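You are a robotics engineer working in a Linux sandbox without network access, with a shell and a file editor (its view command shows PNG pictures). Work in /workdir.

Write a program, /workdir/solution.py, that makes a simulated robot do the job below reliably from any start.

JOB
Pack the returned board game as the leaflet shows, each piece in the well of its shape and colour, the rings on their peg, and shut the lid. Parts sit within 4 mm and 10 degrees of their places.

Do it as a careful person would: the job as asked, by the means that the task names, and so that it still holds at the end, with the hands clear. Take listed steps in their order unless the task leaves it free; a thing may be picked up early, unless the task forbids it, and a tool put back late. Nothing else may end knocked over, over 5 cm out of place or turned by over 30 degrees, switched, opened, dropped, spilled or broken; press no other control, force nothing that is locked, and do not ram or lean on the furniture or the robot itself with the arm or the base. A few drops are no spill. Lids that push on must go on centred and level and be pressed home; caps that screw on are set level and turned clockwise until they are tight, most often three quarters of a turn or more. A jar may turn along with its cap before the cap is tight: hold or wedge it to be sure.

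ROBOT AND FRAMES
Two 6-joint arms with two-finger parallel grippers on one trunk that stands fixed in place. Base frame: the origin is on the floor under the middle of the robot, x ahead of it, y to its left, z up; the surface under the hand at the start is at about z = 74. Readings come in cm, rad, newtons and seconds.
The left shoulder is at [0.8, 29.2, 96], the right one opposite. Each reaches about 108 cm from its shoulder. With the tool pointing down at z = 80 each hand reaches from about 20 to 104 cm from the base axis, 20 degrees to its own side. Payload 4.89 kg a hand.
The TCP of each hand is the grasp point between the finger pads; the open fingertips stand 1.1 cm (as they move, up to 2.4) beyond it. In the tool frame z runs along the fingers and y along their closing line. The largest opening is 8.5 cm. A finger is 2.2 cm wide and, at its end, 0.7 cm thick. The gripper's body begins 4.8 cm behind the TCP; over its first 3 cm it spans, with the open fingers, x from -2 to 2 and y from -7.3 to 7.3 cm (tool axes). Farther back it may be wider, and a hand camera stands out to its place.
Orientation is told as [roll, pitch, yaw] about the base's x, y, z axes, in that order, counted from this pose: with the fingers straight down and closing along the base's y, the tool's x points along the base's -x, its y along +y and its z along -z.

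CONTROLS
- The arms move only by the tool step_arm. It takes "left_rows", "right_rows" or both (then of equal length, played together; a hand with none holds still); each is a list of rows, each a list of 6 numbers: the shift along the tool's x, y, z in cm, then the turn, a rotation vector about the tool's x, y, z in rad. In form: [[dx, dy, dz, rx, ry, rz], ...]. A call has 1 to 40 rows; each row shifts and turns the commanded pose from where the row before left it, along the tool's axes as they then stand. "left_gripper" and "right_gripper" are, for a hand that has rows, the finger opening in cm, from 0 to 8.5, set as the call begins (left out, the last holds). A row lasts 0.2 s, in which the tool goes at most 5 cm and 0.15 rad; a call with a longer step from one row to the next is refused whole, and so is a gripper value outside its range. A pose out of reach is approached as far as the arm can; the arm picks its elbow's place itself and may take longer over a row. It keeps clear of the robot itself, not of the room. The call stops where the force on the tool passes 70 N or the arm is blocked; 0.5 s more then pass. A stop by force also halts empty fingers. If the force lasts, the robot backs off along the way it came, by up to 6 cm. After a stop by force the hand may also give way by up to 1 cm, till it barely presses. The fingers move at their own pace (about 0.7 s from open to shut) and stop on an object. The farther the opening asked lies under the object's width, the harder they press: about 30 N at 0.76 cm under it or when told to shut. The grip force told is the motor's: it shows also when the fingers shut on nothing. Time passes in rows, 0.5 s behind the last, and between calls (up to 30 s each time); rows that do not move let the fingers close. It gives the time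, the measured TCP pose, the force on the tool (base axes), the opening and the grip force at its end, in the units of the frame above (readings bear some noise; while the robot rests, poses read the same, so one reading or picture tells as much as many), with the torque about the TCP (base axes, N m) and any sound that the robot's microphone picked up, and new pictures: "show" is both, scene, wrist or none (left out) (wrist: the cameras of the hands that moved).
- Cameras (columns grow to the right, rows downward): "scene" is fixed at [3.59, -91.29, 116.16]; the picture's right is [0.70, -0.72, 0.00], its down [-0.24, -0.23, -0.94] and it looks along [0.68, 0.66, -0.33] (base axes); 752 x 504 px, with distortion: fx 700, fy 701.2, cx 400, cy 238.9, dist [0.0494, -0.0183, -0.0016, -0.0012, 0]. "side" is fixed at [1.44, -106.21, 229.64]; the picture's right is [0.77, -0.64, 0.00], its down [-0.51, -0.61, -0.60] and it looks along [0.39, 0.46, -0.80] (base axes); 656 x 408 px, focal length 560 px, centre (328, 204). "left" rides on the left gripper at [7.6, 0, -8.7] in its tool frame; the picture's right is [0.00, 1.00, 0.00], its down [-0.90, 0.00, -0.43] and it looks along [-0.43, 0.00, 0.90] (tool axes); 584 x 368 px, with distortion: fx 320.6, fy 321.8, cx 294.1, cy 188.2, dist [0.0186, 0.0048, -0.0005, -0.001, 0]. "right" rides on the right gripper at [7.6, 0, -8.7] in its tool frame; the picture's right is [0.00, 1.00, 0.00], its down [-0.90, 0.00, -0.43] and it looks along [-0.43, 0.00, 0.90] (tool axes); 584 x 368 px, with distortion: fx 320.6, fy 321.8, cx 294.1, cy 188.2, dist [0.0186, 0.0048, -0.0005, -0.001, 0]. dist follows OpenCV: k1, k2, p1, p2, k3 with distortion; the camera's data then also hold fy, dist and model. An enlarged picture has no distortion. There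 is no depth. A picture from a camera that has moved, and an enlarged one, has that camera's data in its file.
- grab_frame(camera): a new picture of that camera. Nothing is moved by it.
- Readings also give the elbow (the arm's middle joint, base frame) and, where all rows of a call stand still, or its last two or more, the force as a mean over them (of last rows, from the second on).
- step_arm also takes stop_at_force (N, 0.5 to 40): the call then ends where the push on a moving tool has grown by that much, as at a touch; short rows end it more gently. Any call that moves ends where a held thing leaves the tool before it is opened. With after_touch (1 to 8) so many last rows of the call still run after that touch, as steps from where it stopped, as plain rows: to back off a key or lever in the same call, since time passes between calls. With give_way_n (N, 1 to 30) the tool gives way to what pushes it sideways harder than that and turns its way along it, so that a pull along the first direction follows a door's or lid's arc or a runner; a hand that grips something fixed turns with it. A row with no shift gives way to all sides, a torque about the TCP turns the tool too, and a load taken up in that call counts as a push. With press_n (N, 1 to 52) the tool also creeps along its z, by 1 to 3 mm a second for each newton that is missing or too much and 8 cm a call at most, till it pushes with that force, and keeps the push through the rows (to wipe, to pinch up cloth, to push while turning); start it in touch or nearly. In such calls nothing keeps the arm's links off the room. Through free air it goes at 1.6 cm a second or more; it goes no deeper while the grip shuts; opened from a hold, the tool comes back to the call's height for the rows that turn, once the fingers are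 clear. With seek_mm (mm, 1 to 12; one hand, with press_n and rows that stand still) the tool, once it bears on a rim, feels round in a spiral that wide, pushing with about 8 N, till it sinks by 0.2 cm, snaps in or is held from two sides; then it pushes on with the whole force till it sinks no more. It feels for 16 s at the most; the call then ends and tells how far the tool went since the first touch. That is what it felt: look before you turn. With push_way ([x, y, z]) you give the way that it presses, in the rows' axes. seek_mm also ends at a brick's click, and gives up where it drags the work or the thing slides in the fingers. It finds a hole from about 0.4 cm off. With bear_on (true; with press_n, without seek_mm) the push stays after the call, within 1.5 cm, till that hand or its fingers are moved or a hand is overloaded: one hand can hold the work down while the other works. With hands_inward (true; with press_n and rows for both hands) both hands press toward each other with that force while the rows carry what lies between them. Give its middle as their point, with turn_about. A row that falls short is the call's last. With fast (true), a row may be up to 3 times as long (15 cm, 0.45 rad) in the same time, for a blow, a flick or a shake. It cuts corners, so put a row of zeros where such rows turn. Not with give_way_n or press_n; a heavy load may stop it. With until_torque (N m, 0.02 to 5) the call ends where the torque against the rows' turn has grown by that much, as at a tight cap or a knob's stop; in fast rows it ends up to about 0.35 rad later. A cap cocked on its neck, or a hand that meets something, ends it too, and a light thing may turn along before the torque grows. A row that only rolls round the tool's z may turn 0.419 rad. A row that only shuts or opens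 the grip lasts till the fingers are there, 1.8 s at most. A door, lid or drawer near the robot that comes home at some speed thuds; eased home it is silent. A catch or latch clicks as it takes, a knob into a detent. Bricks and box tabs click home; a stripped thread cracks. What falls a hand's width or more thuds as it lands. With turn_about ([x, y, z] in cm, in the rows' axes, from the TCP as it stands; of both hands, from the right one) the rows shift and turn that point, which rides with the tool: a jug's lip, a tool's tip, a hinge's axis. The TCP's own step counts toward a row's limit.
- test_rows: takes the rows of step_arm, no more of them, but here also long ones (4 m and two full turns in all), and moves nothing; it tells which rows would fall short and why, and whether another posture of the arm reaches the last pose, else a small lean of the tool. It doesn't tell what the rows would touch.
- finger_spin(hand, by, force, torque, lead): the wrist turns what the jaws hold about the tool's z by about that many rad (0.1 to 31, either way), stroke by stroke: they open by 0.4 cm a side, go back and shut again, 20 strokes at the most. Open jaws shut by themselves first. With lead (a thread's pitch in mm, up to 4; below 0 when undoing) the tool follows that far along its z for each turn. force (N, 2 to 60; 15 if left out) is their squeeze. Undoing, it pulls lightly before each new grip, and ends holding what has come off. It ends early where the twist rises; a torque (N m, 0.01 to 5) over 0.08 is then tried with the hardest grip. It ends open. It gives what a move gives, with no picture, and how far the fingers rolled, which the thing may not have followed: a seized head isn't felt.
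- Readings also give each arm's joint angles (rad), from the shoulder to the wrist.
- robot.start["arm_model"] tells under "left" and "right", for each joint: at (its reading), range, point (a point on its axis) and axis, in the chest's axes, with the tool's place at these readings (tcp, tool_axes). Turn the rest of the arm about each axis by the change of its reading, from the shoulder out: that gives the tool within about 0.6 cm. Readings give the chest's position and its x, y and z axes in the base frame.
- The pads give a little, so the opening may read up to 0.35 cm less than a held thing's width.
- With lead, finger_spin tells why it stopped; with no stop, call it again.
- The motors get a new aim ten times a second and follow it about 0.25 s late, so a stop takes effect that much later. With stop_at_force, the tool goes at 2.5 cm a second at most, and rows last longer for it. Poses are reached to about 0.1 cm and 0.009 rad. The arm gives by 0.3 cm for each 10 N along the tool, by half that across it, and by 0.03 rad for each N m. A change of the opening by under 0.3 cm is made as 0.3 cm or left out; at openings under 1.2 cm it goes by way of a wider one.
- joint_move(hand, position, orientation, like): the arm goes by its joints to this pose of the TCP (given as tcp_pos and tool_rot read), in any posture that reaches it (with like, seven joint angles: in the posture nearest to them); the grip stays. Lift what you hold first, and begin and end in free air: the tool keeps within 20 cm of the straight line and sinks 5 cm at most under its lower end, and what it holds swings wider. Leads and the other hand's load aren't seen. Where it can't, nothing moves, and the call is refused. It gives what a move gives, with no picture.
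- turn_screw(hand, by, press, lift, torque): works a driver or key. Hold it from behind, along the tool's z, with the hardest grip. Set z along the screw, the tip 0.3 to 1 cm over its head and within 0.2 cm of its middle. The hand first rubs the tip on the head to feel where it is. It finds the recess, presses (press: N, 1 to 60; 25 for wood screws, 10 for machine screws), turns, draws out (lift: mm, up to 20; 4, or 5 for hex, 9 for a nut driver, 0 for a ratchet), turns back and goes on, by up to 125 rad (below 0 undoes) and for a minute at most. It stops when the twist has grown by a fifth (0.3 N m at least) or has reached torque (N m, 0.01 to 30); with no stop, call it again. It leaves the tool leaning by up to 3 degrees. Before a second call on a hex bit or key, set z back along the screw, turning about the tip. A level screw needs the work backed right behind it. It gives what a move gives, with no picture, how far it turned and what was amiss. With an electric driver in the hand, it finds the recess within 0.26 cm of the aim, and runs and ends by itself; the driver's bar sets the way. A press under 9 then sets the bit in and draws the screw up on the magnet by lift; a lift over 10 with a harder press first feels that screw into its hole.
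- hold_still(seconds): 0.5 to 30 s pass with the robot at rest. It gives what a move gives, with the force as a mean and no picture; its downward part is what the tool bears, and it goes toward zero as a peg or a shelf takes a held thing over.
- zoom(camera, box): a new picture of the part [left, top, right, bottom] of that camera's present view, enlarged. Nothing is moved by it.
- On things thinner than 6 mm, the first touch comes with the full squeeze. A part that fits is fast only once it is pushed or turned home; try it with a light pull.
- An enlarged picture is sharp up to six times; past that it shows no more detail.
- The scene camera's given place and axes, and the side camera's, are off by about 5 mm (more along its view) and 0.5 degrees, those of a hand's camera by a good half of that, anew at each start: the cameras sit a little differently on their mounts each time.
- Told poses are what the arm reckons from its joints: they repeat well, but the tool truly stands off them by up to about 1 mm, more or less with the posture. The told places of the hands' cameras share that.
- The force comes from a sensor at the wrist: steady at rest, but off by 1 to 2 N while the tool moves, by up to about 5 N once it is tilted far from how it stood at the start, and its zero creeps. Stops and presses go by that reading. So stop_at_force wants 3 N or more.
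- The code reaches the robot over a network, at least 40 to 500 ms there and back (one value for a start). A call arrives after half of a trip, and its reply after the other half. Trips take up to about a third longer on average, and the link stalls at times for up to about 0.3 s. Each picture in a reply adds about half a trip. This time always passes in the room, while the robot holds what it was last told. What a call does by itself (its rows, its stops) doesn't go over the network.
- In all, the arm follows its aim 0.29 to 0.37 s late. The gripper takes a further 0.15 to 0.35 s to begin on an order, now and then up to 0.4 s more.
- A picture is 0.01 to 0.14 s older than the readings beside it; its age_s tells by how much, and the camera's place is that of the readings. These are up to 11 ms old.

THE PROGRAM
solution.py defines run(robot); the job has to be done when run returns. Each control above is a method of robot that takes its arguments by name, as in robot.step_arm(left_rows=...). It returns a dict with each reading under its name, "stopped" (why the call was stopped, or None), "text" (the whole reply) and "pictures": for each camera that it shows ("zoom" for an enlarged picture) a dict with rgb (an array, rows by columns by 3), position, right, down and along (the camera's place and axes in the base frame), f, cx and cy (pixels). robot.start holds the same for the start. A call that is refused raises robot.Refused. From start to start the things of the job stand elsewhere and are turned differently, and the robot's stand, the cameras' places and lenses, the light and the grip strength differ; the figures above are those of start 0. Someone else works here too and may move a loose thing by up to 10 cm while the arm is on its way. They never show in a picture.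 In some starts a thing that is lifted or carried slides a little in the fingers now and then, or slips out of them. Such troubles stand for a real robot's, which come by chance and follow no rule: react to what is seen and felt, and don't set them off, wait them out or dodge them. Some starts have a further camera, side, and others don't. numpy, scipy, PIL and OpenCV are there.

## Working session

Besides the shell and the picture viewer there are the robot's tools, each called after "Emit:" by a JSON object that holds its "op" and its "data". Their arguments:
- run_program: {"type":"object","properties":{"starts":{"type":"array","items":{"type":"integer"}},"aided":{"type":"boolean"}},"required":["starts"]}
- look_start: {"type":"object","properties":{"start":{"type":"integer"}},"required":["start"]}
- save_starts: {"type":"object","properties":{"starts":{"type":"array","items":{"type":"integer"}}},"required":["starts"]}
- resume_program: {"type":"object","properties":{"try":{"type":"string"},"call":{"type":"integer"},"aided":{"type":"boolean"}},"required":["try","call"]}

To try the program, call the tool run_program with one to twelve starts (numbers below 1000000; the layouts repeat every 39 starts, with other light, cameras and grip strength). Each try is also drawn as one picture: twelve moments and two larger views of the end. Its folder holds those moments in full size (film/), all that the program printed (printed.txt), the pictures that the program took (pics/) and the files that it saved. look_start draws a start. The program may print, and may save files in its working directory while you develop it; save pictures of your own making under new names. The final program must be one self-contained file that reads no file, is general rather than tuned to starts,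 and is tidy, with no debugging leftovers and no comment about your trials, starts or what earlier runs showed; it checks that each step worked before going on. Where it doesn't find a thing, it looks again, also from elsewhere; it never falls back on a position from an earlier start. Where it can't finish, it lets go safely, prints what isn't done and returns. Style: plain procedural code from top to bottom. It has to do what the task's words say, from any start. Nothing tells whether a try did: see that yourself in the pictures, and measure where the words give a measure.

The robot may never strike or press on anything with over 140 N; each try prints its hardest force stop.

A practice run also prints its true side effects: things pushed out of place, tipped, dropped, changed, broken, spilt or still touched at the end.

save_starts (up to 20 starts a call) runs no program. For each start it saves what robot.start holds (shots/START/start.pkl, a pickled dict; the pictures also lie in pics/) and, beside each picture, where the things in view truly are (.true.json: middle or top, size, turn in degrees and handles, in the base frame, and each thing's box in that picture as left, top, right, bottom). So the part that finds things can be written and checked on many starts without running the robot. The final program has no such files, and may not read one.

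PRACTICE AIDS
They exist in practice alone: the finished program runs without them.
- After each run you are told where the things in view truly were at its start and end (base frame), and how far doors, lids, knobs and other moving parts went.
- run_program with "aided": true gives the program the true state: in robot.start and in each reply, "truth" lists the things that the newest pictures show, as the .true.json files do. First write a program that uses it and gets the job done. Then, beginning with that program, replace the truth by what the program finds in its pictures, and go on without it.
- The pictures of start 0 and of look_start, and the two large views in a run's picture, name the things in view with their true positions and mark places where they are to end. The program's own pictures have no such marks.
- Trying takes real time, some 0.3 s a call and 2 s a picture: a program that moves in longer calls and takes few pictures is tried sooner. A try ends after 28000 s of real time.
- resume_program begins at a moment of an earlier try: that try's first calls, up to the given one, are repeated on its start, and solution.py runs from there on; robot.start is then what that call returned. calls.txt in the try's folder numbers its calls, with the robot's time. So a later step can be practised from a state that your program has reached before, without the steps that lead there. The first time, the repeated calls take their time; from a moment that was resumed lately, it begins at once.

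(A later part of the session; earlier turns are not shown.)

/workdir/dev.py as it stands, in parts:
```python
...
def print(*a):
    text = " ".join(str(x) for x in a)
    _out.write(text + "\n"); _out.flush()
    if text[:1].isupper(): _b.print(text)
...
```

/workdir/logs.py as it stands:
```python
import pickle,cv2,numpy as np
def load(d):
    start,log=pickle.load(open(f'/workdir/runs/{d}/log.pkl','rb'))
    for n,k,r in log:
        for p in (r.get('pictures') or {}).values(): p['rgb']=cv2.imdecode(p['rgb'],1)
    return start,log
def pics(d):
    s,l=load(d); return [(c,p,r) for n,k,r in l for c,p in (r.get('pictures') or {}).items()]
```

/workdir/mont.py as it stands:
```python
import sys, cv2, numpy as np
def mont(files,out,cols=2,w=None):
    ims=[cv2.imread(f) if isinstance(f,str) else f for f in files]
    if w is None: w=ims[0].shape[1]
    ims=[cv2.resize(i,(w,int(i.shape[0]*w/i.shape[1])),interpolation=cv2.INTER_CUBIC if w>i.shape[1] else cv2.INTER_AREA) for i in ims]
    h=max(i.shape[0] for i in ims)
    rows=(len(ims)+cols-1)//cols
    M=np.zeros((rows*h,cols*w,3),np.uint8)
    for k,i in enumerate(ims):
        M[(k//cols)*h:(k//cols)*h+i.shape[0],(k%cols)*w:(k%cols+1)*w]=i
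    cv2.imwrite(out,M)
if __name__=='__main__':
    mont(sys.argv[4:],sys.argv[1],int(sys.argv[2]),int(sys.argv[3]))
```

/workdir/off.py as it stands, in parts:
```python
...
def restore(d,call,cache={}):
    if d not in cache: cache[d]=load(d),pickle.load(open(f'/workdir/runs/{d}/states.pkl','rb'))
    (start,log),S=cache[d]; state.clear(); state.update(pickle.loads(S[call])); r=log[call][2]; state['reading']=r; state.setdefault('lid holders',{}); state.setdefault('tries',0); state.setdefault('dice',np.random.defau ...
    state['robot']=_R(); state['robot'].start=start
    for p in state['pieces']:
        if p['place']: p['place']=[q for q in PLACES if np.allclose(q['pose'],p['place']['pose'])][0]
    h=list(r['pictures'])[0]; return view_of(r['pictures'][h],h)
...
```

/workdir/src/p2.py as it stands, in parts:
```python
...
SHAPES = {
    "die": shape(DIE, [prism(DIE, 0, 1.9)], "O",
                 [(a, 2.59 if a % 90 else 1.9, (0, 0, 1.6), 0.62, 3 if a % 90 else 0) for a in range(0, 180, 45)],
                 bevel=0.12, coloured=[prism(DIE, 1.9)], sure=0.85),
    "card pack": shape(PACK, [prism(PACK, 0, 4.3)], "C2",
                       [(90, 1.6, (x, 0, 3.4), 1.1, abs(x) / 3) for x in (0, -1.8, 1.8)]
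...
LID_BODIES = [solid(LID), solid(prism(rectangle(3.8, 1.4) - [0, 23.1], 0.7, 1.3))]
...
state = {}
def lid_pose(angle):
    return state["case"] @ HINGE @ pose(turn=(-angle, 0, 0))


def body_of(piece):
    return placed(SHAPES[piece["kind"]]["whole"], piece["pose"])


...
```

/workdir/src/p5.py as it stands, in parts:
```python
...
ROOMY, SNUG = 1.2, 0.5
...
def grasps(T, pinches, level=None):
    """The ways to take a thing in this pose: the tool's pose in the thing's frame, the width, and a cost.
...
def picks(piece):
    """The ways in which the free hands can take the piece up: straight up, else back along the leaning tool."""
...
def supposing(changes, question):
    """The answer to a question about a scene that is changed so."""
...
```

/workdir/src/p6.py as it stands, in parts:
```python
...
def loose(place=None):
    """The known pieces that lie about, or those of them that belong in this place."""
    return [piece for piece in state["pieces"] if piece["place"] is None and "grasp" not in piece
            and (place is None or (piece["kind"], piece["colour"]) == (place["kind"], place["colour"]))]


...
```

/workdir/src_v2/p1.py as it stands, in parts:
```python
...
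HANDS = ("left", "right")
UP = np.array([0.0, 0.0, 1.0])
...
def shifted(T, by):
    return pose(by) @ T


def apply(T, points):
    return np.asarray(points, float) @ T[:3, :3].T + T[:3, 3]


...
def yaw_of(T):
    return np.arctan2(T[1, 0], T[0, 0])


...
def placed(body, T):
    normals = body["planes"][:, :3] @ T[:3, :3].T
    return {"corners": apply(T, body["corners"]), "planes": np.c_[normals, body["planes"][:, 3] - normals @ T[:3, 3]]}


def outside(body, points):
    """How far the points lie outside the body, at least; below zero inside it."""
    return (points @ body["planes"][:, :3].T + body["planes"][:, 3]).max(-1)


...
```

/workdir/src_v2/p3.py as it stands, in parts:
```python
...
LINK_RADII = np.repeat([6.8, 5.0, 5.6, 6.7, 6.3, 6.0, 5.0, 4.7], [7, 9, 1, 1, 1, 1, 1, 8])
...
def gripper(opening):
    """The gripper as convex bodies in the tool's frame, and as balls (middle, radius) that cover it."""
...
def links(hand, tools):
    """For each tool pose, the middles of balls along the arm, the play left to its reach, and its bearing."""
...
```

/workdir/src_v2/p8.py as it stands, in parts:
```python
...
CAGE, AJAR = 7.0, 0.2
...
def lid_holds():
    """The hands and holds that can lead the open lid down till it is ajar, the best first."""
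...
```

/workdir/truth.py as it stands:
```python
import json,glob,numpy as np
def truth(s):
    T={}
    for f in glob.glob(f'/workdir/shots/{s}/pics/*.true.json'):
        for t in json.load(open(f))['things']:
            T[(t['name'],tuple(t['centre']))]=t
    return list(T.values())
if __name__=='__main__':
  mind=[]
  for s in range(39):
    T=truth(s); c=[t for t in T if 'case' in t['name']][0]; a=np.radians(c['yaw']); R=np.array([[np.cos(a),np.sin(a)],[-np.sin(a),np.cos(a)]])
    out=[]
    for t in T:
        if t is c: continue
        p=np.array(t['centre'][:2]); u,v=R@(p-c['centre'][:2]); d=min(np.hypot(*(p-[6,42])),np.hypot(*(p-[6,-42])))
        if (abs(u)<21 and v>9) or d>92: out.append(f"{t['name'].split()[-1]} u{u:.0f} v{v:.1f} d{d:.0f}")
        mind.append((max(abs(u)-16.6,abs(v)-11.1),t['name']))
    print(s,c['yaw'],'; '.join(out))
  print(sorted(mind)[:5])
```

```bash
cd /workdir && tail -12 runs/017_start21/dev.txt | cut -c1-200; free -m; N=45 python3 odd.py 017_start11 017_start23 017_start30
```

```text
   relayed [62.  16.  74.1] 1.0
  [picture at call 506, t 1522.2]
   fit 0.38 False 0.11
  [picture at call 508, t 1527.3]
  [picture at call 510, t 1534.7]
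  [picture at call 513, t 1550.8]
   examine ring orange 4 0.98 [-21.6 -15.8   2.5] 1
  [picture at call 515, t 1557.2]
  [picture at call 517, t 1563.0]
   case 70 0.83 [-0.16  0.09] 0.83
   examine ring orange 6 0.93 [-21.5 -15.7   2.5] 0
   take right [62. 16.] 0 0.0 0.0 0 2.4
               total        used        free      shared  buff/cache   available
Mem:            3984         360        3242          13         613        3624
Swap:              0           0           0
== 017_start11
  55 bad grip None 1.33 0.1 [0.02 0.01 0.06] #white die 158.8
  63 take right [65.6 -9.6] 0 0.0 0.0 8 0.5 
  91 relayed [78. 8. 74.] 1.0 #purple card pack 221.8
 130 load 0.45 0.68 [ 0.21 -0.04 0.7 ] [-0. 0.07 0. ] #teal card pack 324.8
 139 no plan [(([68., -3.]), (0.76))] #red boat 385.4
 139 draw [-3.4 -2. ] [0. 0. 0.38] 
 148 relayed [78. 8. 74.] 1.0 
 148 hold left [16.3 -6. 4.2] 0.0 
 168 sought 0.75 [-0.14 -0.16] 
 370 no plan [(([103., -33.]), (0.75))] #green island 1006.3
 370 behind 1 97 (0, None, None) 
 379 examine island green 3 0.96 [-10.7 21.1 0.9] 0 
 379 examine island green 3 0.95 [-10.7 21.1 0.9] 0 
 379 no plan [(([103., -32.]), (0.95))] 
 379 aside [] [] 
 379 behind 1 147 (0, None, None) 
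 385 examine island green 2 0.87 [-10.7 21.2 0.9] 0 
 385 no plan [(([103., -33.]), (0.87))] 
 385 aside [] [] 
 388 fit 0.45 True 0.06 #red beacon 1082.9
 400 down r 6 [-0. -0.05 0.67] 
 409 down r 6 [ 0.03 -0.02 0.71] 
 424 seated 0.48 [0.13 0.01 0. ] 
 431 examine beacon red 4 0.65 [-11.8 7.6 2.7] 1 
 437 examine beacon red 6 0.6 [-11.7 7.8 2.6] 1 
 449 case 55 0.98 [ 0.01 -0.35] 0.98 #blue beacon 1225.8
 505 no plan [(([103., -33.]), (0.87))] #green island 1405.5
 505 behind 1 117 (0, None, None) 
 513 examine island green 2 0.87 [-10.7 20.9 0.9] 0 
 513 examine island green 2 0.88 [-10.7 20.9 0.9] 0 
 513 no plan [(([103., -33.]), (0.88))] 
 513 aside [] [] 
 513 behind 1 145 (0, None, None) 
 519 examine island green 2 0.86 [-10.7 20.9 0.9] 0 
 519 no plan [(([103., -33.]), (0.86))] 
 519 aside [] [] 
 533 examine ring orange 6 0.53 [11.7 4. 3.1] 1 
 538 examine ring orange 8 0.52 [11.6 3.9 3.1] 1 
 538 seated 0.63 [ 0.28 -0.05 -0.11] 
 550 down r 3 [0.01 0.05 1.1 ] #orange ring 1565.2
 559 no plan [(([103., -33.]), (0.86))] #green island 1622.0
 559 behind 1 157 (0, None, None) 
 566 examine island green 2 0.88 [-10.7 20.9 0.9] 0 
 566 no plan [(([103., -33.]), (0.88))] 
 566 aside [] [] 
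 566 behind 1 157 (0, None, None) 
== 017_start23
  35 20 pieces 
 175 relayed [ 62. -12. 74.] 1.0 #yellow boat 450.8
 266 entry [ 0.12 -0.02 2.11] #orange ring 654.9
 281 load 0.43 0.97 [-0.02 0.02 0.51] [ 0. 0.01 -0. ] #green island 704.0
 308 no plan [(([110., -24.]), (0.75))] #green island 780.1
 308 behind 2 279 (0, None, None) 
 314 examine island green 2 0.8 [25.3 27.6 0.9] 0 
 314 examine island green 2 0.81 [25.3 27.6 0.9] 0 
 314 no plan [(([110., -24.]), (0.81))] 
 314 aside ['boat'] [0] 
 314 behind 2 279 (0, None, None) 
 320 examine island green 2 0.79 [25.3 27.6 0.9] 0 
 320 examine island green 2 0.8 [25.3 27.6 0.9] 0 
 320 no plan [(([110., -24.]), (0.8))] 
 320 aside ['boat'] [0] 
 409 examine ring orange 6 0.35 [11.6 3.9 1. ] 5 #yellow beacon 989.5
 413 examine ring orange 8 0.58 [11.6 3.9 3.1] 1 
 425 down r 4 [0.01 0.02 1.04] #orange ring 1103.7
 434 no plan [(([110., -24.]), (0.8))] #green island 1157.5
 434 behind 2 276 (0, None, None) 
 439 examine island green 2 0.81 [25.4 27.5 0.9] 0 
 439 examine island green 2 0.8 [25.4 27.5 0.9] 0 
 439 no plan [(([110., -24.]), (0.8))] 
 439 aside ['boat'] [0] 
 439 behind 2 278 (0, None, None) 
 445 examine island green 2 0.79 [25.4 27.5 0.9] 0 
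 445 examine island green 2 0.81 [25.4 27.5 0.9] 0 
 445 no plan [(([110., -24.]), (0.81))] 
 445 aside ['boat'] [0] 
 452 seated 0.49 [0.17 0. 0.06] 
 459 examine ring orange 6 0.38 [11.8 3.8 1. ] 3 
 464 examine ring orange 8 0.33 [11.5 4.1 1.8] 2 
 466 search ring [ 86. -18. 75.] 150 right #orange ring 1301.0
 466 search ring [ 94. -12. 75.] 150 None 
 466 search ring [94. -4. 75.] 150 None 
 466 search ring [100. -8. 75.] 150 None 
 468 search ring [100. -16. 75.] 150 right 
 468 search ring [94. 4. 75.] 150 None 
 472 search ring [100. 0. 75.] 150 left 
 472 search ring [100. -28. 75.] 150 None 
 472 search ring [106. -4. 75.] 150 None 
 472 search ring [102. 6. 75.] 141 None 
 472 search ring [92. 12. 75.] 129 None 
 472 search ring [110. 2. 75.] 120 None 
 477 search ring [114. -4. 75.] 103 right 
 477 search ring [100. -38. 75.] 93 None 
== 017_start30
  36 18 pieces 
  48 entry [-0.13 -0. 1.06] #white die 134.2
  48 down r 6 [ 0.04 -0.01 0.63] 
  57 load 0.65 0.96 [-0.53 0.01 0.59] [-0. 0.01 0. ] 
  63 entry [-0.06 -0.19 1.11] 
  82 down r 8 [0.03 0.02 0.41] #white die 194.9
 172 search boat [ 90. -10. 75.] 150 None #green boat 427.1
 172 search boat [ 84. -14. 75.] 150 None 
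 172 search boat [84. -6. 75.] 150 None 
 175 search boat [ 94. -16. 75.] 150 right 
 179 search boat [94. -4. 75.] 150 left 
 179 search boat [ 88. -20. 75.] 150 None 
 181 search boat [90. 0. 75.] 150 left 
 181 no plan [(([91., -4.]), (0.67))] 
 181 behind 1 98 ((12.838349952326963), 'left', ([-1. , 19.5 , 0.96, 0. , 1. ])) 
 185 ajar 0.33 0.09 
 196 relayed [84. 13.9 74. ] 1.0 
 207 raised 115.0 115.0 0.0 
 436 take right [ 83.1 -40.5] 0 0.0 0.0 0 0.6 #yellow beacon 1061.9
 468 examine ring orange 6 0.62 [11.6 4. 3.1] 0 
 472 examine ring orange 8 0.49 [11.6 3.9 1.1] 2 
 478 examine die white 6 0.65 [ 5.6 -7.3 1.9] 32 
 484 examine die white 8 0.67 [ 5.5 -7.3 1.9] 33 
 496 down r 4 [ 0.02 -0.03 0.89] #white die 1237.0
 504 load 0.7 0.83 [0.14 0. 0.39] [ 0. -0.21 0. ] 
 506 relayed [64. 14.1 73.9] 1.0 
 532 fit 0.0 False 0.0 #orange ring 1341.3
 539 load 0.39 0.39 [ 0.09 -0.02 0. ] [ 0. 0. -0.] 
 542 load 0.42 0.42 [ 0.1 -0.03 -0. ] [0. 0. 0.] 
 542 down None [ 0.02 -0.05 -0.57] 
 561 ajar 0.67 0.25 
 561 <call 563: ['heard: thud']> 
```

```bash
cd /workdir && N=60 SKIP='search' python3 odd.py 017_start38 017_start35 017_start18; FROM=566 N=30 SKIP='search' python3 odd.py 017_start11
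```

```text
== 017_start18
  48 down r 8 [-0.04 -0.01 0.47] #white die 118.7
  57 down r 7 [-0.08 -0. 0.49] 
  66 no plan [(([98., 13.]), (0.68))] #white die 189.3
  66 behind 2 217 ((13.479802586620798), 'right', ([ 1. , 19.5 , 0.96, -0.35, 1. ])) 
  71 ajar 0.82 0.2 
  84 relayed [62. 26. 74.] 1.0 
  95 raised 115.1 115.1 0.0 
 255 entry [0.01 0.13 4.1 ] #orange ring 676.9
 411 no plan [(([108., -29.]), (0.69))] #yellow beacon 1073.7
 411 behind 1 24 (0, None, None) 
 417 examine beacon yellow 2 0.84 [26.3 31.2 2.1] 0 
 417 no plan [(([108., -29.]), (0.84))] 
 417 nudge right True [-3. 0. 0.] [-3.3 -0.1 -0. ] None 
 429 examine beacon yellow 2 0.85 [26.3 31.2 2.1] 0 
 429 no plan [(([108., -29.]), (0.85))] 
 429 aside [] [] 
 429 nudge right True [-3. 0. 0.] [-3.3 -0.1 -0. ] None 
 441 examine beacon yellow 2 0.86 [26.2 31.3 2.1] 0 
 441 examine beacon yellow 2 0.85 [26.2 31.3 2.1] 0 
 441 no plan [(([108., -29.]), (0.85))] 
 441 behind 1 58 (0, None, None) 
 447 examine beacon yellow 2 0.83 [26.2 31.2 2.1] 0 
 447 examine beacon yellow 2 0.83 [26.2 31.3 2.1] 0 
 447 no plan [(([108., -29.]), (0.83))] 
 447 aside [] [] 
 447 nudge right True [-3. 0. 0.] [-3.3 -0. -0. ] None 
 459 examine beacon yellow 2 0.86 [26.1 31.5 2.1] 0 
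 459 no plan [(([109., -28.]), (0.86))] 
 471 examine ring orange 6 0.29 [11.4 4. 2.1] 6 
 482 no plan [] #orange ring 1297.9
 482 behind 1 30 ((15.223373741763593), 'right', ([ 1. , 19.5 , 0.96, -0.35, 1. ])) 
 487 ajar 0.73 0.3 
 497 raised 115.1 115.1 0.0 
 497 no plan [] 
 503 examine ring orange 3 0.33 [-4.8 12. 7.1] 43 
 509 examine ring orange 3 0.47 [11.6 4. 1. ] 2 
 513 examine ring orange 5 0.47 [11.6 4. 1. ] 4 
 522 load 0.19 0.32 [-0.14 0.09 0.39] [0. 0.05 0. ] 
 525 load 0.33 0.33 [ 0.09 0.08 -0. ] [-0. -0. -0.] 
 525 down None [-0.02 0.02 -0.68] 
 531 no plan [(([108., -28.]), (0.78))] #yellow beacon 1536.8
 531 behind 1 19 (0, None, None) 
 537 examine beacon yellow 2 0.85 [26.2 31.5 2.1] 0 
 537 no plan [(([109., -28.]), (0.85))] 
 537 nudge right True [-3. 0. 0.] [-3.3 -0. -0. ] None 
 549 examine beacon yellow 2 0.85 [25.4 32. 2.1] 0 
 549 no plan [(([109., -28.]), (0.85))] 
 549 aside [] [] 
 549 behind 1 54 ((6.755904968230228), 'left', ([-1. , 19.5 , 0.96, 0. , 1. ])) 
 554 ajar 0.98 0.12 
 559 take right [109. -27.6] 0.58 0.11 0.0 40 8.6 
 566 relayed [ 62. -32. 74.] 1.0 
 577 raised 115.1 115.1 0.0 
 603 seated 0.53 [-0.08 0.03 -0.37] 
 610 examine ring orange 6 0.64 [12.1 3.9 4.2] 51 
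 614 examine ring orange 8 0.63 [12.1 3.9 4.2] 51 
 644 ajar 0.81 0.12 #orange ring 1869.6
 644 <call 646: ['heard: thud']> 
== 017_start35
  35 18 pieces 
 119 <call 121: r 8 (left hand): the held thing left the tool; the commanded pose is now the > #red boat 278.6
 119 The red boat slipped out of the fingers. 
 119 at [72.6 16.8 76.5] [-11.7 -2.2 2.5] 310.5 
 131 examine boat red 4 0.6 [-11.6 -2.1 1.7] 1 
 136 examine boat red 6 0.59 [-11.6 -2.2 1.7] 1 
 138 <call 144: r 12 (left hand): the held thing left the tool; the commanded pose is now the> #blue boat 370.5
 138 The blue boat slipped out of the fingers. 
 138 at [71.9 9. 80.2] [-3.9 -2.2 6.2] 396.7 
 154 examine boat blue 4 0.59 [-3.8 -2.1 1.8] 1 
 160 examine boat blue 6 0.6 [-3.8 -2.1 1.8] 1 
 164 no plan [(([93., 17.]), (0.69))] #green boat 453.0
 164 behind 1 199 ((11.266586069952906), 'right', ([ 1. , 19.5 , 0.96, 0. , 1. ])) 
 170 ajar 0.64 0.16 
 182 load 0.59 0.87 [0.03 0.08 0.3 ] [ 0. -0.01 0. ] 
 182 relayed [58. 26. 73.9] 1.0 
 193 raised 114.8 114.8 0.0 
 195 bad grip None 1.34 0.0 [-0.02 -0.03 0.01] 
 203 take right [57.9 25.9] 0 0.0 0.0 0 0.8 
 307 down r 5 [ 0.03 -0. 1.88] #orange ring 807.6
 316 down r 6 [-0.05 -0.05 1.66] 
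 325 down r 5 [-0.05 -0.06 1.63] 
 334 entry [ 0.13 -0.03 2.09] 
 334 down r 5 [ 0.08 -0.05 1.76] 
 343 down r 6 [-0.1 0.02 1.66] 
 351 relayed [ 62.1 -18.1 74.1] 1.0 
 441 entry [ 0. -0.13 1.08] #red beacon 1056.5
 518 examine ring orange 6 0.56 [11.6 4. 3.1] 1 #yellow beacon 1183.1
 522 examine ring orange 8 0.56 [11.6 4.1 3.1] 1 
 531 STUCK #orange ring 1292.1
 540 examine ring orange 3 0.59 [11.6 3.9 3.2] 1 
 544 examine ring orange 5 0.38 [11.5 3.9 1.9] 4 
 555 no plan [] 
 555 behind 0 34 ((15.223373741763593), 'left', ([-1. , 19.5 , 0.96, 0.35, -1. ])) 
 559 ajar 0.55 0.36 
 569 raised 114.8 114.8 0.0 
 569 no plan [] 
 575 examine ring orange 3 0.37 [-10.6 12.4 7.5] 48 
 575 examine ring orange 3 0.39 [-10.8 12.3 7.7] 49 
 581 examine ring orange 3 0.41 [11.6 4. 1.9] 3 
 585 case 62 0.71 [ 0.41 -0.02] 0.59 
 585 case 137 0.7 [-0.59 0.17] 0.33 
 585 examine ring orange 5 0.37 [11.7 4.2 2. ] 6 
 617 no plan [] 
 617 behind 0 43 ((15.223373741763593), 'left', ([-1. , 19.5 , 0.96, 0.35, -1. ])) 
 623 ajar 0.57 0.24 
 654 raised 114.8 114.8 0.0 
 656 no plan [] 
 662 examine ring orange 3 0.49 [-1. 12. 6.1] 41 
 662 examine ring orange 3 0.45 [-1. 12.1 6.2] 51 
 668 examine ring orange 3 0.47 [11.7 4.1 1.1] 2 
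 672 examine ring orange 5 0.58 [11.6 4. 3.1] 2 
 681 STUCK 
 690 examine ring orange 3 0.37 [ 6.3 12.1 7.2] 52 
 690 examine ring orange 3 0.37 [ 7.9 12.1 7.4] 51 
 692 no plan [] 
 730 behind 0 62 ((15.223373741763593), 'left', ([-1. , 19.5 , 0.96, 0.35, -1. ])) #orange ring 2025.8
 734 ajar 0.31 0.5 
 740 raised 114.8 114.8 0.0 
 746 examine ring orange 3 0.36 [-10.5 12.3 7.9] 49 
 751 examine ring orange 5 0.33 [-9.7 12.4 6.2] 53 
== 017_start38
  70 load 0.67 0.93 [-0.37 -0. 0.75] [ 0. 0.06 -0. ] #white die 186.5
  73 down None [ 0.04 -0.08 -0.52] 
  90 relayed [66.1 18. 74. ] 1.0 #purple card pack 269.2
 114 load 0.65 0.93 [-0.09 -0.01 0.42] [-0. 0.01 0. ] 
 114 relayed [66. 18. 73.9] 1.0 
 148 load 0.59 0.95 [-0.14 -0.02 0.57] [0. 0.02 0. ] #teal card pack 433.9
 167 relayed [62. 18. 74.] 1.0 #red boat 477.9
 177 <call 187: ['heard: thud']> 
 177 <call 187: r 9 (right hand): the held thing left the tool; the commanded pose is now the> 
 177 The red boat slipped out of the fingers. 
 177 at [ 79.2 -11.3 90.5] [-4.7 3.2 16.5] 571.1 
 198 examine boat red 4 0.87 [ 3.4 -8. 2.3] 90 
 203 examine boat red 6 0.84 [ 3.2 -8. 2.3] 90 
 207 take right [89.5 -3.7] 0.84 0.03 0.02 24 14.7 
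 216 load 0.0 0.0 [-0. -0. -0.] [-0. -0. 0.] 
 216 relayed [62. 19.3 75. ] 0.0 
 230 examine boat red 3 0.89 [23.7 21.5 0.9] 91 
 238 examine boat red 5 0.85 [23.7 21.5 0.9] 90 
 247 load 0.18 0.18 [ 0.07 -0. 0. ] [-0. -0. -0.] 
 247 relayed [62. 37.3 74.2] 0.0 
 258 examine boat red 3 0.89 [42.6 22.6 0.9] 90 
 262 examine boat red 5 0.89 [42.6 22.6 0.9] 90 
 264 take left [62.1 38.1] 0.89 0.04 0.03 48 12.1 
 271 load 0.95 0.95 [-0.31 -0.03 -0.01] [ 0. -0. -0.] 
 271 relayed [62. 18.1 73.8] 1.0 
 385 STUCK #orange ring 1139.6
 394 examine ring orange 3 0.94 [11.6 3.9 1.1] 1 
 398 examine ring orange 5 0.92 [11.6 4. 1.1] 0 
 482 take left [64.6 -1.4] 0.86 0.25 0.01 48 9.7 #green island 1431.5
 489 relayed [62. 18. 74.] 1.0 
 609 examine ring orange 6 0.52 [11.5 3.9 3.1] 4 #yellow beacon 1709.0
 615 examine ring orange 8 0.48 [11.7 4. 1. ] 1 
 615 seated 0.65 [ 0.22 -0.28 -0.06] 
 625 load 0.29 0.29 [-0.01 -0.03 -0. ] [-0. -0. 0.] #orange ring 1851.9
 628 load 0.29 0.29 [ 0. -0.03 -0. ] [-0. -0. 0.] 
 628 down None [ 0.05 -0.01 -0.41] 
 648 ajar 0.78 0.51 
== 017_start11
 566 examine island green 2 0.88 [-10.7 20.9 0.9] 0 #green island 1622.0
 566 no plan [(([103., -33.]), (0.88))] 
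 566 aside [] [] 
 566 behind 1 157 (0, None, None) 
 572 examine island green 2 0.87 [-10.7 20.9 0.9] 0 
 572 no plan [(([103., -33.]), (0.87))] 
 572 aside [] [] 
 580 seated 0.91 [0.09 0.42 0.03] 
 586 examine card pack teal 6 0.67 [-2.1 -7.2 2.7] 2 
 592 examine card pack teal 8 0.66 [-2. -7.1 2.7] 0 
 592 seated 0.54 [ 0. -0.07 -0.1 ] 
 599 sand [20.2 0.6] 
 599 examine sand timer black 6 0.29 [6.4 2.8 2.7] 1 
 607 examine ring orange 6 0.55 [11.6 4.1 3.2] 2 
 611 examine ring orange 8 0.54 [11.6 4.1 3.1] 1 
 611 Not done: the black sand timer is not in its place. 
 611 Not done: the orange ring is not in its place. 
 611 Not done: the green island is not in its place. 
 611 Not done: the lid is not shut. 
```

```bash
cd /workdir && N=40 SKIP='search' python3 odd.py 017_start0 017_start33 017_start17 017_start22 017_start24; grep -c thud runs/017*/dev.txt; grep "gap\|ajar" runs/017*/dev.txt
```

```text
== 017_start0
 128 no plan [(([104., -31.]), (0.75))] #blue boat 344.8
 128 behind 1 245 ((8.317494658725808), 'left', ([-1. , 19.5 , 0.96, 0. , 1. ])) 
 133 ajar 0.78 0.07 
 137 take right [103.5 -30.6] 0.92 0.08 0.0 40 10.5 
 148 relayed [58. 6. 74.] 1.0 
 160 raised 114.8 114.8 0.0 
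 265 entry [0.14 0.01 3.14] #orange ring 705.9
 265 down r 7 [0.04 0.02 2.55] 
 396 take right [ 82.5 -46.4] 0 0.0 0.0 0 0.9 #green beacon 1026.8
 447 ajar 0.76 0.13 #yellow beacon 1081.0
 447 <call 449: ['heard: thud']> 
== 017_start17
  33 18 pieces 
  52 no plan [(([91., 13.]), (0.41))] #white die 147.2
  52 behind 1 273 ((15.223373741763593), 'right', ([ 1. , 19.5 , 0.96, -0.35, 1. ])) 
  57 ajar 0.79 0.2 
  69 relayed [78. 24. 73.8] 1.0 
  86 relayed [64.1 30.1 74. ] 1.0 
  97 raised 114.7 114.7 0.0 
 289 <call 295: r 15 (left hand): the held thing left the tool; the commanded pose is now the> #orange ring 729.1
 289 The orange ring slipped out of the fingers. 
 289 at [76.3 -2.7 80.4] [3.1 5.6 6.4] 750.7 
 305 examine ring orange 4 1.01 [-3. 6.5 1.5] 18 
 310 examine ring orange 6 1.0 [-3. 6.5 1.5] 17 
 331 <call 337: r 9 (left hand): the held thing left the tool; the commanded pose is now the > #green island 846.3
 331 The green island slipped out of the fingers. 
 331 at [74.9 21.2 80.3] [-20.8 3.8 6.3] 866.5 
 347 examine island green 4 0.84 [-27.5 5.6 0.9] 0 
 352 examine island green 6 0.84 [-27.5 5.6 0.9] 0 
 499 ajar 0.77 0.42 #yellow beacon 1156.0
== 017_start22
  58 <call 64: r 8 (left hand): the held thing left the tool; the commanded pose is now the > #white die 202.4
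  58 The white die slipped out of the fingers. 
  58 at [80.1 41.8 80.3] [-44.3 5.2 6.3] 224.7 
  75 examine die white 4 0.6 [-45.3 7.2 1. ] 0 
  80 examine die white 6 0.57 [-34.3 24. 3.5] 34 
  83 fit 0.0 False 0.0 
  91 examine die white 4 0.72 [-34.1 26.5 4.3] 33 
  91 examine die white 4 0.75 [-33.4 26.5 4.3] 7 
  91 take left [99.3 32.3] 0 0.0 0.0 65 5.8 
  91 no plan [(([102., 32.]), (0.75))] 
  91 behind 3 286 ((9.228949328705042), 'right', ([ 1. , 19.5 , 0.96, -0.35, 1. ])) 
  97 ajar 0.54 0.16 
 109 relayed [74. 20. 73.8] 1.0 
 120 raised 114.2 114.2 0.0 
 123 fit 0.19 False 0.36 
 123 examine die white 1 0.38 [-29.8 23.7 4. ] 23 
 128 examine die white 3 0.6 [-26.9 26.4 3.7] 50 
 128 take left [102.1 32. ] 0 0.0 0.0 51 12.9 
 128 no plan [(([103., 26.]), (0.6))] 
 158 load 0.6 0.89 [0.15 0.05 0.34] [ 0. -0.01 0.01] #purple card pack 572.0
 169 <call 174: r 8 (left hand): the held thing left the tool; the commanded pose is now the > #teal card pack 614.0
 169 The teal card pack slipped out of the fingers. 
 169 at [ 61.1 -11.4 80.1] [ 7.8 -16.9 6.1] 629.9 
 184 examine card pack teal 4 0.7 [ 8.3 -16.8 2.2] 0 
 188 examine card pack teal 6 0.73 [ 8.2 -16.8 2.2] 0 
 215 load 0.67 1.01 [-0.23 -0.09 0.37] [ 0. 0.04 -0.01] #red boat 713.5
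 263 bad grip None 1.39 0.1 [0.01 0.02 0.02] #yellow boat 857.0
 271 take right [ 77.6 -36.9] 0 0.0 0.0 8 0.6 
 289 no plan [(([101., -23.]), (0.78))] #black sand timer 919.3
 289 behind 1 47 ((8.317494658725808), 'left', ([-1. , 19.5 , 0.96, 0.35, 1. ])) 
 294 ajar 0.52 0.09 
 306 load 0.58 0.79 [0.16 0.01 0.3 ] [-0. 0. 0.01] 
 306 relayed [ 72. -28. 74.] 1.0 
 316 raised 114.2 114.2 0.0 
 384 down r 7 [ 0.02 -0.03 1.57] #orange ring 1180.3
 536 seated 0.55 [ 0.09 -0.03 -0.1 ] #yellow beacon 1517.0
 542 examine ring orange 6 0.45 [11.7 4. 1. ] 1 
 546 examine ring orange 8 0.52 [11.5 4. 3.1] 1 
 558 down r 3 [ 0.01 -0.01 1.02] #orange ring 1628.3
 582 examine ring orange 6 0.57 [11.6 4.1 3.1] 1 
 586 examine ring orange 8 0.6 [11.6 4. 3.1] 0 
== 017_start24
  37 20 pieces 
  57 no plan [(([93., 16.]), (0.61))] #white die 213.9
  57 behind 3 281 ((16.32087374176359), 'right', ([ 1. , 19.5 , 0.96, -0.35, 1. ])) 
  62 ajar 0.61 0.18 
  73 relayed [84. 24.1 73.9] 1.0 
  83 raised 115.1 115.1 0.0 
 157 no plan [(([ 96., -12.]), (0.74))] #blue boat 524.9
 157 behind 1 32 ((11.266586069952906), 'left', ([-1. , 19.5 , 0.96, 0.35, 1. ])) 
 161 ajar 0.26 0.09 
 171 relayed [ 70. -24. 74.] 1.0 
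 181 raised 115.1 115.1 0.0 
 232 down r 6 [-0.02 0.01 0.58] #yellow boat 747.9
 464 examine ring orange 6 0.58 [11.6 4. 3.1] 2 #yellow beacon 1277.3
 469 examine ring orange 8 0.52 [11.7 4. 3.1] 3 
 480 relayed [ 58. -22. 74.] 1.0 #orange ring 1425.7
 497 down r 4 [ 0.04 -0.02 0.99] 
 520 ajar 0.66 0.23 
 520 <call 522: ['heard: thud']> 
== 017_start33
 194 entry [0.06 0.13 1.09] #black sand timer 464.1
 249 down r 7 [-0.01 0.04 1.67] #orange ring 598.1
 255 load 0.45 0.86 [-0.33 -0.02 0.3 ] [-0. 0.06 -0. ] 
 258 down r 7 [-0.02 0.01 1.52] 
 309 no plan [(([101., -7.]), (0.65))] #green island 748.2
 309 behind 1 288 ((7.629760572108552), 'left', ([-1. , 19.5 , 0.96, 0.35, 1. ])) 
 314 ajar 0.87 0.08 
 329 relayed [ 76. -19.9 74. ] 1.0 
 339 raised 114.2 114.2 0.0 
 406 down r 7 [0.05 0.01 0.51] #green beacon 995.0
 415 down r 8 [0.12 0.03 0.39] 
 452 ajar 0.63 0.3 #yellow beacon 1059.1
 452 <call 454: ['heard: thud']> 
runs/017_start0/dev.txt:1
runs/017_start11/dev.txt:0
runs/017_start17/dev.txt:0
runs/017_start18/dev.txt:1
runs/017_start21/dev.txt:0
runs/017_start22/dev.txt:1
runs/017_start23/dev.txt:0
runs/017_start24/dev.txt:1
runs/017_start30/dev.txt:1
runs/017_start33/dev.txt:1
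runs/017_start35/dev.txt:0
runs/017_start38/dev.txt:1
runs/017_start0/dev.txt:   ajar 0.78 0.07
runs/017_start0/dev.txt:   ajar 0.76 0.13
runs/017_start0/dev.txt:   gap 0.1673693986069793
runs/017_start17/dev.txt:   ajar 0.79 0.2
runs/017_start17/dev.txt:   ajar 0.77 0.42
runs/017_start17/dev.txt:   gap 0.1673693986069793
runs/017_start18/dev.txt:   ajar 0.82 0.2
runs/017_start18/dev.txt:   ajar 0.73 0.3
runs/017_start18/dev.txt:   ajar 0.98 0.12
runs/017_start18/dev.txt:   ajar 0.81 0.12
runs/017_start18/dev.txt:   gap 0.1673693986069793
runs/017_start21/dev.txt:   ajar 0.22 0.09
runs/017_start22/dev.txt:   ajar 0.54 0.16
runs/017_start22/dev.txt:   ajar 0.52 0.09
runs/017_start22/dev.txt:   ajar 0.7 0.21
runs/017_start22/dev.txt:   gap 0.1873693986069611
runs/017_start23/dev.txt:   ajar 0.62 0.12
runs/017_start23/dev.txt:   ajar 0.68 0.13
runs/017_start24/dev.txt:   ajar 0.61 0.18
runs/017_start24/dev.txt:   ajar 0.26 0.09
runs/017_start24/dev.txt:   ajar 0.66 0.23
runs/017_start24/dev.txt:   gap 0.15736939860695998
runs/017_start30/dev.txt:   ajar 0.33 0.09
runs/017_start30/dev.txt:   ajar 0.67 0.25
runs/017_start30/dev.txt:   gap 0.177369398606956
runs/017_start33/dev.txt:   ajar 0.87 0.08
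runs/017_start33/dev.txt:   ajar 0.63 0.3
runs/017_start33/dev.txt:   gap 0.23736939860697248
runs/017_start35/dev.txt:   ajar 0.64 0.16
runs/017_start35/dev.txt:   ajar 0.55 0.36
runs/017_start35/dev.txt:   ajar 0.57 0.24
runs/017_start35/dev.txt:   ajar 0.31 0.5
runs/017_start35/dev.txt:   ajar 0.31 0.48
runs/017_start38/dev.txt:   ajar 0.78 0.51
runs/017_start38/dev.txt:   gap 0.14736939860696907
```

```bash
cd /workdir && cat h5.py | head -30; cat see.py; awk '/picture at call 29[0-9]/{f=1} /picture at call 37/{f=0} f' runs/017_start35/dev.txt | cut -c1-120; awk '/picture at call 3[5-6][0-9]/{f=1} /picture at call 40/{f=0} f' runs/017_start38/dev.txt | cut -c1-120
```

```text
exec(open('off.py').read())
def calls_of(run): return sorted(pickle.load(open(f'runs/{run}/states.pkl','rb')))
def crop(v,at,half=3.6,size=460,over=None):
    q=project(v,[at])[0]; sc=v['lens']['f']/norm(camera(v)[:3,3]-at); k=size/(2*half*sc)
    M=np.array([[k,0,size/2-k*q[0]],[0,k,size/2-k*q[1]]]); im=cv2.warpAffine(np.ascontiguousarray(v['lens']['rgb'][...,::-1]),M,(size,size),flags=cv2.INTER_CUBIC)
    for P,col in over or ():
        if len(P):
          for p in project(v,P): cv2.circle(im,tuple(np.int32((M@[*p,1])*16)),18,col,-1,cv2.LINE_AA,4)
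    return im
if __name__=='__main__':
  out=[]
  for kind in ('sand timer','ring'):
    best=[]
    for run in ('014_start1','014_start2','014_start3','014_start5','014_start7'):
        for c in calls_of(run)[20:]:
            v=restore(run,c)
            for p in state['pieces']:
                if p['kind']==kind and 'grasp' not in p:
                    m=middle_of(p); e=camera(v)[:3,3]
                    if in_sight(v,m[None],things(p)+lid_bodies(),40)[0]: best.append((norm(e-m)*(0.3+unit(e-m)[2]),run,c,m))
    best.sort(key=lambda e:e[0])
    for _,run,c,m in best[:8:2]:
        v=restore(run,c); p=min(state['pieces'],key=lambda p:norm(middle_of(p)-m)); print(kind,run,c,norm(camera(v)[:3,3]-m).round(1),unit(camera(v)[:3,3]-m)[2].round(2))
        T,s=fit_piece([v],p,(0.2,0.2,0,0,0,0.1))
        over=[(apply(T,piece_marks(kind,[])(v,T)[:,:3]),(255,0,255))]
        if kind!='ring': over+=[(apply(T,prism(polygon(6,1.1),1,1.6,2.2,2.8,3.4)),(0,255,0)),(apply(T,[[0,0,z] for z in (0.5,1,1.5,2)]),(0,0,255))]
        out.append(crop(v,m,over=over))
  mont(out,'v/a.png',4,None)
exec(open('off.py').read())
d=sys.argv[1]; ims=[]
for c in sys.argv[2:]:
    v=restore(d,int(c)); im=drawn(v) ; cv2.putText(im,c,(5,25),0,1,(0,0,255),2); ims.append(im)
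mont(ims,'v/a.png',2 if len(ims)<5 else 3,(700 if len(ims)<5 else 520) if len(ims)>1 else None)
  [picture at call 295, t 807.6]
   case 101 0.66 [0.02 0.01] 0.66
   seated 0.98 [0.06 0.05 0.01]
orange ring 807.6
  [picture at call 297, t 815.4]
   fit 1.0 True 0.0
   take left [65.1 51.6] 0.9 0.13 0.02 8 1.4
  [picture at call 304, t 833.5]
   load 0.91 0.91 [ 0.04  0.09 -0.  ] [-0. -0.  0.]
   case 79 0.8 [ 0.   -0.03] 0.8
  [picture at call 307, t 837.4]
   load 0.86 0.99 [ 0.06  0.08 -0.23] [0.   0.02 0.  ]
   case 73 0.84 [0.03 0.02] 0.84
   entry [0.05 0.03 2.15]
   down stopped in row 5  [ 0.03 -0.    1.88]
  [picture at call 313, t 845.5]
   load 0.85 0.99 [-0.03  0.1   0.08] [-0.    0.02  0.  ]
   case 76 0.85 [-0.02 -0.01] 0.85
  [picture at call 316, t 848.8]
   load 0.96 0.96 [-0.04  0.1  -0.  ] [-0. -0.  0.]
   case 77 0.89 [-0.   -0.01] 0.89
   entry [-0.01 -0.04  2.12]
   down stopped in row 6  [-0.05 -0.05  1.66]
  [picture at call 322, t 857.0]
   load 0.93 0.93 [0.01 0.09 0.  ] [-0.  0.  0.]
   case 79 0.86 [0.   0.01] 0.86
  [picture at call 325, t 860.3]
   load 0.92 0.92 [-0.02  0.08  0.  ] [-0.  0.  0.]
   case 75 0.9 [ 0.01 -0.01] 0.9
   entry [-0.06 -0.05  2.07]
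   down stopped in row 5  [-0.05 -0.06  1.63]
  [picture at call 331, t 868.3]
   load 0.92 0.92 [0.01 0.09 0.  ] [-0.  0.  0.]
   case 76 0.89 [ 0.01 -0.  ] 0.89
  [picture at call 334, t 871.7]
   load 0.9 0.9 [-0.    0.08  0.  ] [-0.  0.  0.]
   case 76 0.8 [-0.01  0.  ] 0.8
   entry [ 0.13 -0.03  2.09]
   down stopped in row 5  [ 0.08 -0.05  1.76]
  [picture at call 340, t 879.6]
   load 0.87 0.87 [0.01 0.09 0.01] [-0.  0.  0.]
   case 76 0.86 [-0.01 -0.01] 0.86
  [picture at call 343, t 882.9]
   load 0.8 0.98 [-0.05  0.07  0.01] [0.   0.03 0.  ]
   case 77 0.79 [ 0.01 -0.02] 0.79
   entry [-0.07  0.09  2.14]
   down stopped in row 6  [-0.1   0.02  1.66]
  [picture at call 349, t 891.4]
   load 0.92 0.92 [-0.02  0.1  -0.  ] [ 0. -0.  0.]
   case 78 0.86 [-0.01  0.03] 0.86
  [picture at call 351, t 895.5]
   load 0.88 0.88 [0.06 0.08 0.  ] [-0.  0.  0.]
   relayed [ 62.1 -18.1  74.1] 1.0
  [picture at call 358, t 911.2]
   fit 0.99 True 0.0
   take left [ 62. -18.] 0.91 0.22 0.02 8 0.5
  [picture at call 365, t 925.2]
   load 1.02 1.02 [0.03 0.07 0.  ] [ 0. -0. -0.]
   case 76 0.82 [0.05 0.05] 0.82
  [picture at call 368, t 928.6]
   load 0.95 0.95 [ 0.02  0.04 -0.  ] [-0. -0. -0.]
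   case 69 0.8 [ 0.02 -0.02] 0.8
   entry [ 0.03 -0.01  2.  ]
   down stopped in row 17 [ 0. -0. -0.]
  [picture at call 350, t 1083.9]
   load 0.86 0.86 [0.   0.07 0.01] [ 0.  0. -0.]
   case 108 0.87 [-0.01 -0.  ] 0.87
   entry [-0.02  0.03  1.13]
   down stopped in row 11 [-0.04 -0.02  0.  ]
  [picture at call 356, t 1096.8]
   case 136 0.93 [ 0.02 -0.  ] 0.93
   seated 1.04 [-0.07  0.   -0.  ]
black sand timer 1096.8
  [picture at call 358, t 1102.9]
   fit 0.64 True 0.01
   take right [ 82.3 -28.8] 0.54 0.03 0.0 0 1.1
  [picture at call 365, t 1120.9]
   load 0.8 0.8 [0.01 0.09 0.01] [ 0. -0. -0.]
   case 170 0.87 [-0.02  0.02] 0.87
  [picture at call 368, t 1126.7]
   load 0.81 0.81 [0.01 0.07 0.  ] [ 0.  0. -0.]
   case 152 0.87 [0.02 0.  ] 0.87
   entry [ 0.04 -0.02  1.16]
   down stopped in row 12 [ 0.03  0.03 -0.05]
  [picture at call 374, t 1139.6]
   case 177 0.89 [-0.02 -0.02] 0.89
   seated 0.85 [ 0.04 -0.05  0.  ]
orange ring 1139.6
  [picture at call 377, t 1149.9]
   fit 0.98 True 0.0
   take right [ 61.5 -29.6] 0.92 0.03 0.0 8 0.9
  [picture at call 385, t 1171.2]
   load 0.88 1.02 [ 0.1   0.07 -0.23] [0.   0.02 0.  ]
   case 106 0.95 [-0.01  0.01] 0.95
STUCK
  [picture at call 390, t 1186.7]
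  [picture at call 392, t 1194.0]
  [picture at call 394, t 1203.3]
   case 204 0.97 [ 0.02 -0.03] 0.97
   case 170 0.89 [0.   0.04] 0.89
   case 77 0.79 [-0.05 -0.03] 0.79
   examine ring orange 3 0.94 [11.6  3.9  1.1] 1
  [picture at call 396, t 1210.5]
  [picture at call 398, t 1217.9]
   case 147 0.88 [0.07 0.05] 0.88
   case 142 0.89 [ 0.03 -0.01] 0.89
   examine ring orange 5 0.92 [11.6  4.   1.1] 0
orange ring 1217.9
```

```bash
cd /workdir && cat > f1.py <<'E'
exec(open('off.py').read())
def why(hand,T,opening,named):
    mid,play,_=links(hand,T[None]); out={'play':round(play[0],1)}
    balls=gripper(opening)[1]; P=np.vstack([apply(T,balls[:,:3]),mid[0]]); R=np.r_[balls[:,3],LINK_RADII]
    for n,b in named:
        g=outside(b,P)-R
        if g.min()<0.3: out[n]=(round(g.min(),1),int(g.argmin()-len(balls)))
    return out
for run,call,kind in (('017_start23',320,'island'),('017_start11',385,'island'),('017_start18',417,'beacon')):
    restore(run,call); 
    S=sorted(pickle.load(open(f'runs/{run}/states.pkl','rb'))); restore(run,[c for c in S if c>call][0]); state['tries']=0
    p=[q for q in loose() if q['kind']==kind and q['pose'][0,3]>100][0]
    print(run,p['pose'][:3,3],[(q['kind'],q['colour'],q['pose'][:3,3].round(),round(q['score'],2)) for q in loose()],'case',state['case'][:2,3],np.degrees(yaw_of(state['case'])))
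    print(' scenery',[(b['corners'].min(0).round(),b['corners'].max(0).round()) for b in state['scenery']])
    H=lid_holds(); print(' holds',len(H),sorted({(h,int(x[0])) for h,x in H}))
    for name,ch in (('as is',{}),('lid low',{'lid':AJAR}),('lid low no scenery',{'lid':AJAR,'scenery':[]}),('no scenery',{'scenery':[]}),('lid low alone',{'lid':AJAR,'pieces':[p]})):
        O=supposing(ch,lambda:picks(p)); print('  ',name,len(O),{h:sum(o['hand']==h for o in O) for h in HANDS})
    G=grasps(p['pose'],SHAPES[kind]['pinches'])
    named=[('lid',placed(LID_BODIES[0],lid_pose(AJAR)))]+[(f'sc{i}',b) for i,b in enumerate(state['scenery'])]+[(q['kind'],body_of(q)) for q in loose() if q is not p]
    tools=np.array([p['pose']@g for g,_,_ in G]); play=links('right',tools)[1]
    for n in np.argsort(-play)[:10]: print('     ',round(np.degrees(np.arccos(min(1,-tools[n,2,2])))),(tools[n,:2,2]).round(2),why('right',tools[n],round(G[n][1]+SNUG,1),named),round(links('right',shifted(tools[n],6*UP)[None])[1][0],1))
E
export OMP_NUM_THREADS=1; python3 f1.py; python3 see.py 017_start23 314 320
```

```text
017_start23 [109.98 -24.    74.  ] [('beacon', 'green', array([ 78., -33.,  74.]), np.float64(0.82)), ('beacon', 'yellow', array([ 61., -21.,  74.]), np.float64(0.81)), ('beacon', 'blue', array([82., 22., 74.]), np.float64(0.73)), ('beacon', 'red', array([ 77., -41.,  74.]), np.float64(0.73)), ('boat', 'yellow', array([107., -30.,  74.]), np.float64(0.44)), ('island', 'green', array([110., -24.,  74.]), np.float64(0.8))] case [80.78 -0.52] -86.28076092854758
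 scenery [(array([99., 10., 74.]), array([120.,  54., 102.])), (array([100., -60.,  74.]), array([127., -27.,  86.]))]
 holds 6 [('left', -1), ('right', 1)]
   as is 0 {'left': 0, 'right': 0}
   lid low 0 {'left': 0, 'right': 0}
   lid low no scenery 4 {'left': 0, 'right': 4}
   no scenery 4 {'left': 0, 'right': 4}
   lid low alone 0 {'left': 0, 'right': 0}
      56 [0.83 0.04] {'play': np.float64(1.9), 'sc1': (np.float64(-2.5), -117)} 2.7
      64 [0.9  0.05] {'play': np.float64(1.7), 'sc1': (np.float64(-2.4), -117), 'beacon': (np.float64(-1.7), 16), 'boat': (np.float64(-0.3), -111)} 2.8
      48 [0.74 0.04] {'play': np.float64(1.3), 'sc1': (np.float64(-2.5), -117)} 1.8
      56 [0.7  0.45] {'play': np.float64(1.0), 'sc1': (np.float64(-5.6), -73)} 1.7
      56 [0.7  0.45] {'play': np.float64(1.0), 'sc1': (np.float64(-5.6), -46)} 1.7
      64 [0.75 0.49] {'play': np.float64(0.6), 'sc1': (np.float64(-5.3), -75), 'boat': (np.float64(0.2), -79)} 1.7
      64 [0.75 0.49] {'play': np.float64(0.6), 'sc1': (np.float64(-5.3), -22), 'boat': (np.float64(0.2), -43)} 1.7
      48 [0.62 0.4 ] {'play': np.float64(0.5), 'sc1': (np.float64(-4.9), -73)} 1.0
      48 [0.62 0.4 ] {'play': np.float64(0.5), 'sc1': (np.float64(-4.9), -46)} 1.0
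      40 [0.64 0.03] {'play': np.float64(-0.0), 'sc1': (np.float64(-2.5), -117)} 0.2
017_start11 [103.23 -32.52  74.  ] [('beacon', 'yellow', array([ 68., -37.,  74.]), np.float64(0.85)), ('beacon', 'blue', array([73., 23., 74.]), np.float64(0.87)), ('beacon', 'green', array([ 74., -40.,  74.]), np.float64(0.64)), ('beacon', 'red', array([ 90., -53.,  74.]), np.float64(0.82)), ('island', 'green', array([103., -33.,  74.]), np.float64(0.87))] case [ 87.36 -14.9 ] -164.78369244453575
 scenery [(array([102.,   1.,  74.]), array([124.,  47., 102.])), (array([101., -75.,  74.]), array([126., -43.,  86.]))]
 holds 6 [('right', 1)]
   as is 0 {'left': 0, 'right': 0}
   lid low 22 {'left': 0, 'right': 22}
   lid low no scenery 27 {'left': 0, 'right': 27}
   no scenery 2 {'left': 0, 'right': 2}
   lid low alone 22 {'left': 0, 'right': 22}
      48 [0.74 0.04] {'play': np.float64(9.3), 'lid': (np.float64(0.1), 22)} 9.9
      40 [0.64 0.03] {'play': np.float64(8.0)} 8.3
      48 [0.63 0.4 ] {'play': np.float64(8.0)} 8.5
      56 [0.83 0.04] {'play': np.float64(7.8), 'lid': (np.float64(-2.2), 22), 'beacon': (np.float64(-0.4), 19)} 7.8
      56 [0.7  0.45] {'play': np.float64(7.8)} 7.8
      40 [0.54 0.35] {'play': np.float64(6.8)} 7.0
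      40 [0.54 0.35] {'play': np.float64(6.8)} 7.0
      56 [ 0.74 -0.38] {'play': np.float64(6.4), 'lid': (np.float64(-4.9), 22)} 7.2
      48 [ 0.66 -0.34] {'play': np.float64(6.3), 'lid': (np.float64(-2.6), -1)} 6.8
      48 [0.63 0.4 ] {'play': np.float64(6.2)} 6.2Traceback (most recent call last):
  File "/workdir/f1.py", line 12, in <module>
    p=[q for q in loose() if q['kind']==kind and q['pose'][0,3]>100][0]
      ~~~~~~~~~~~~~~~~~~~~~~~~~~~~~~~~~~~~~~~~~~~~~~~~~~~~~~~~~~~~~~^^^
IndexError: list index out of range
```

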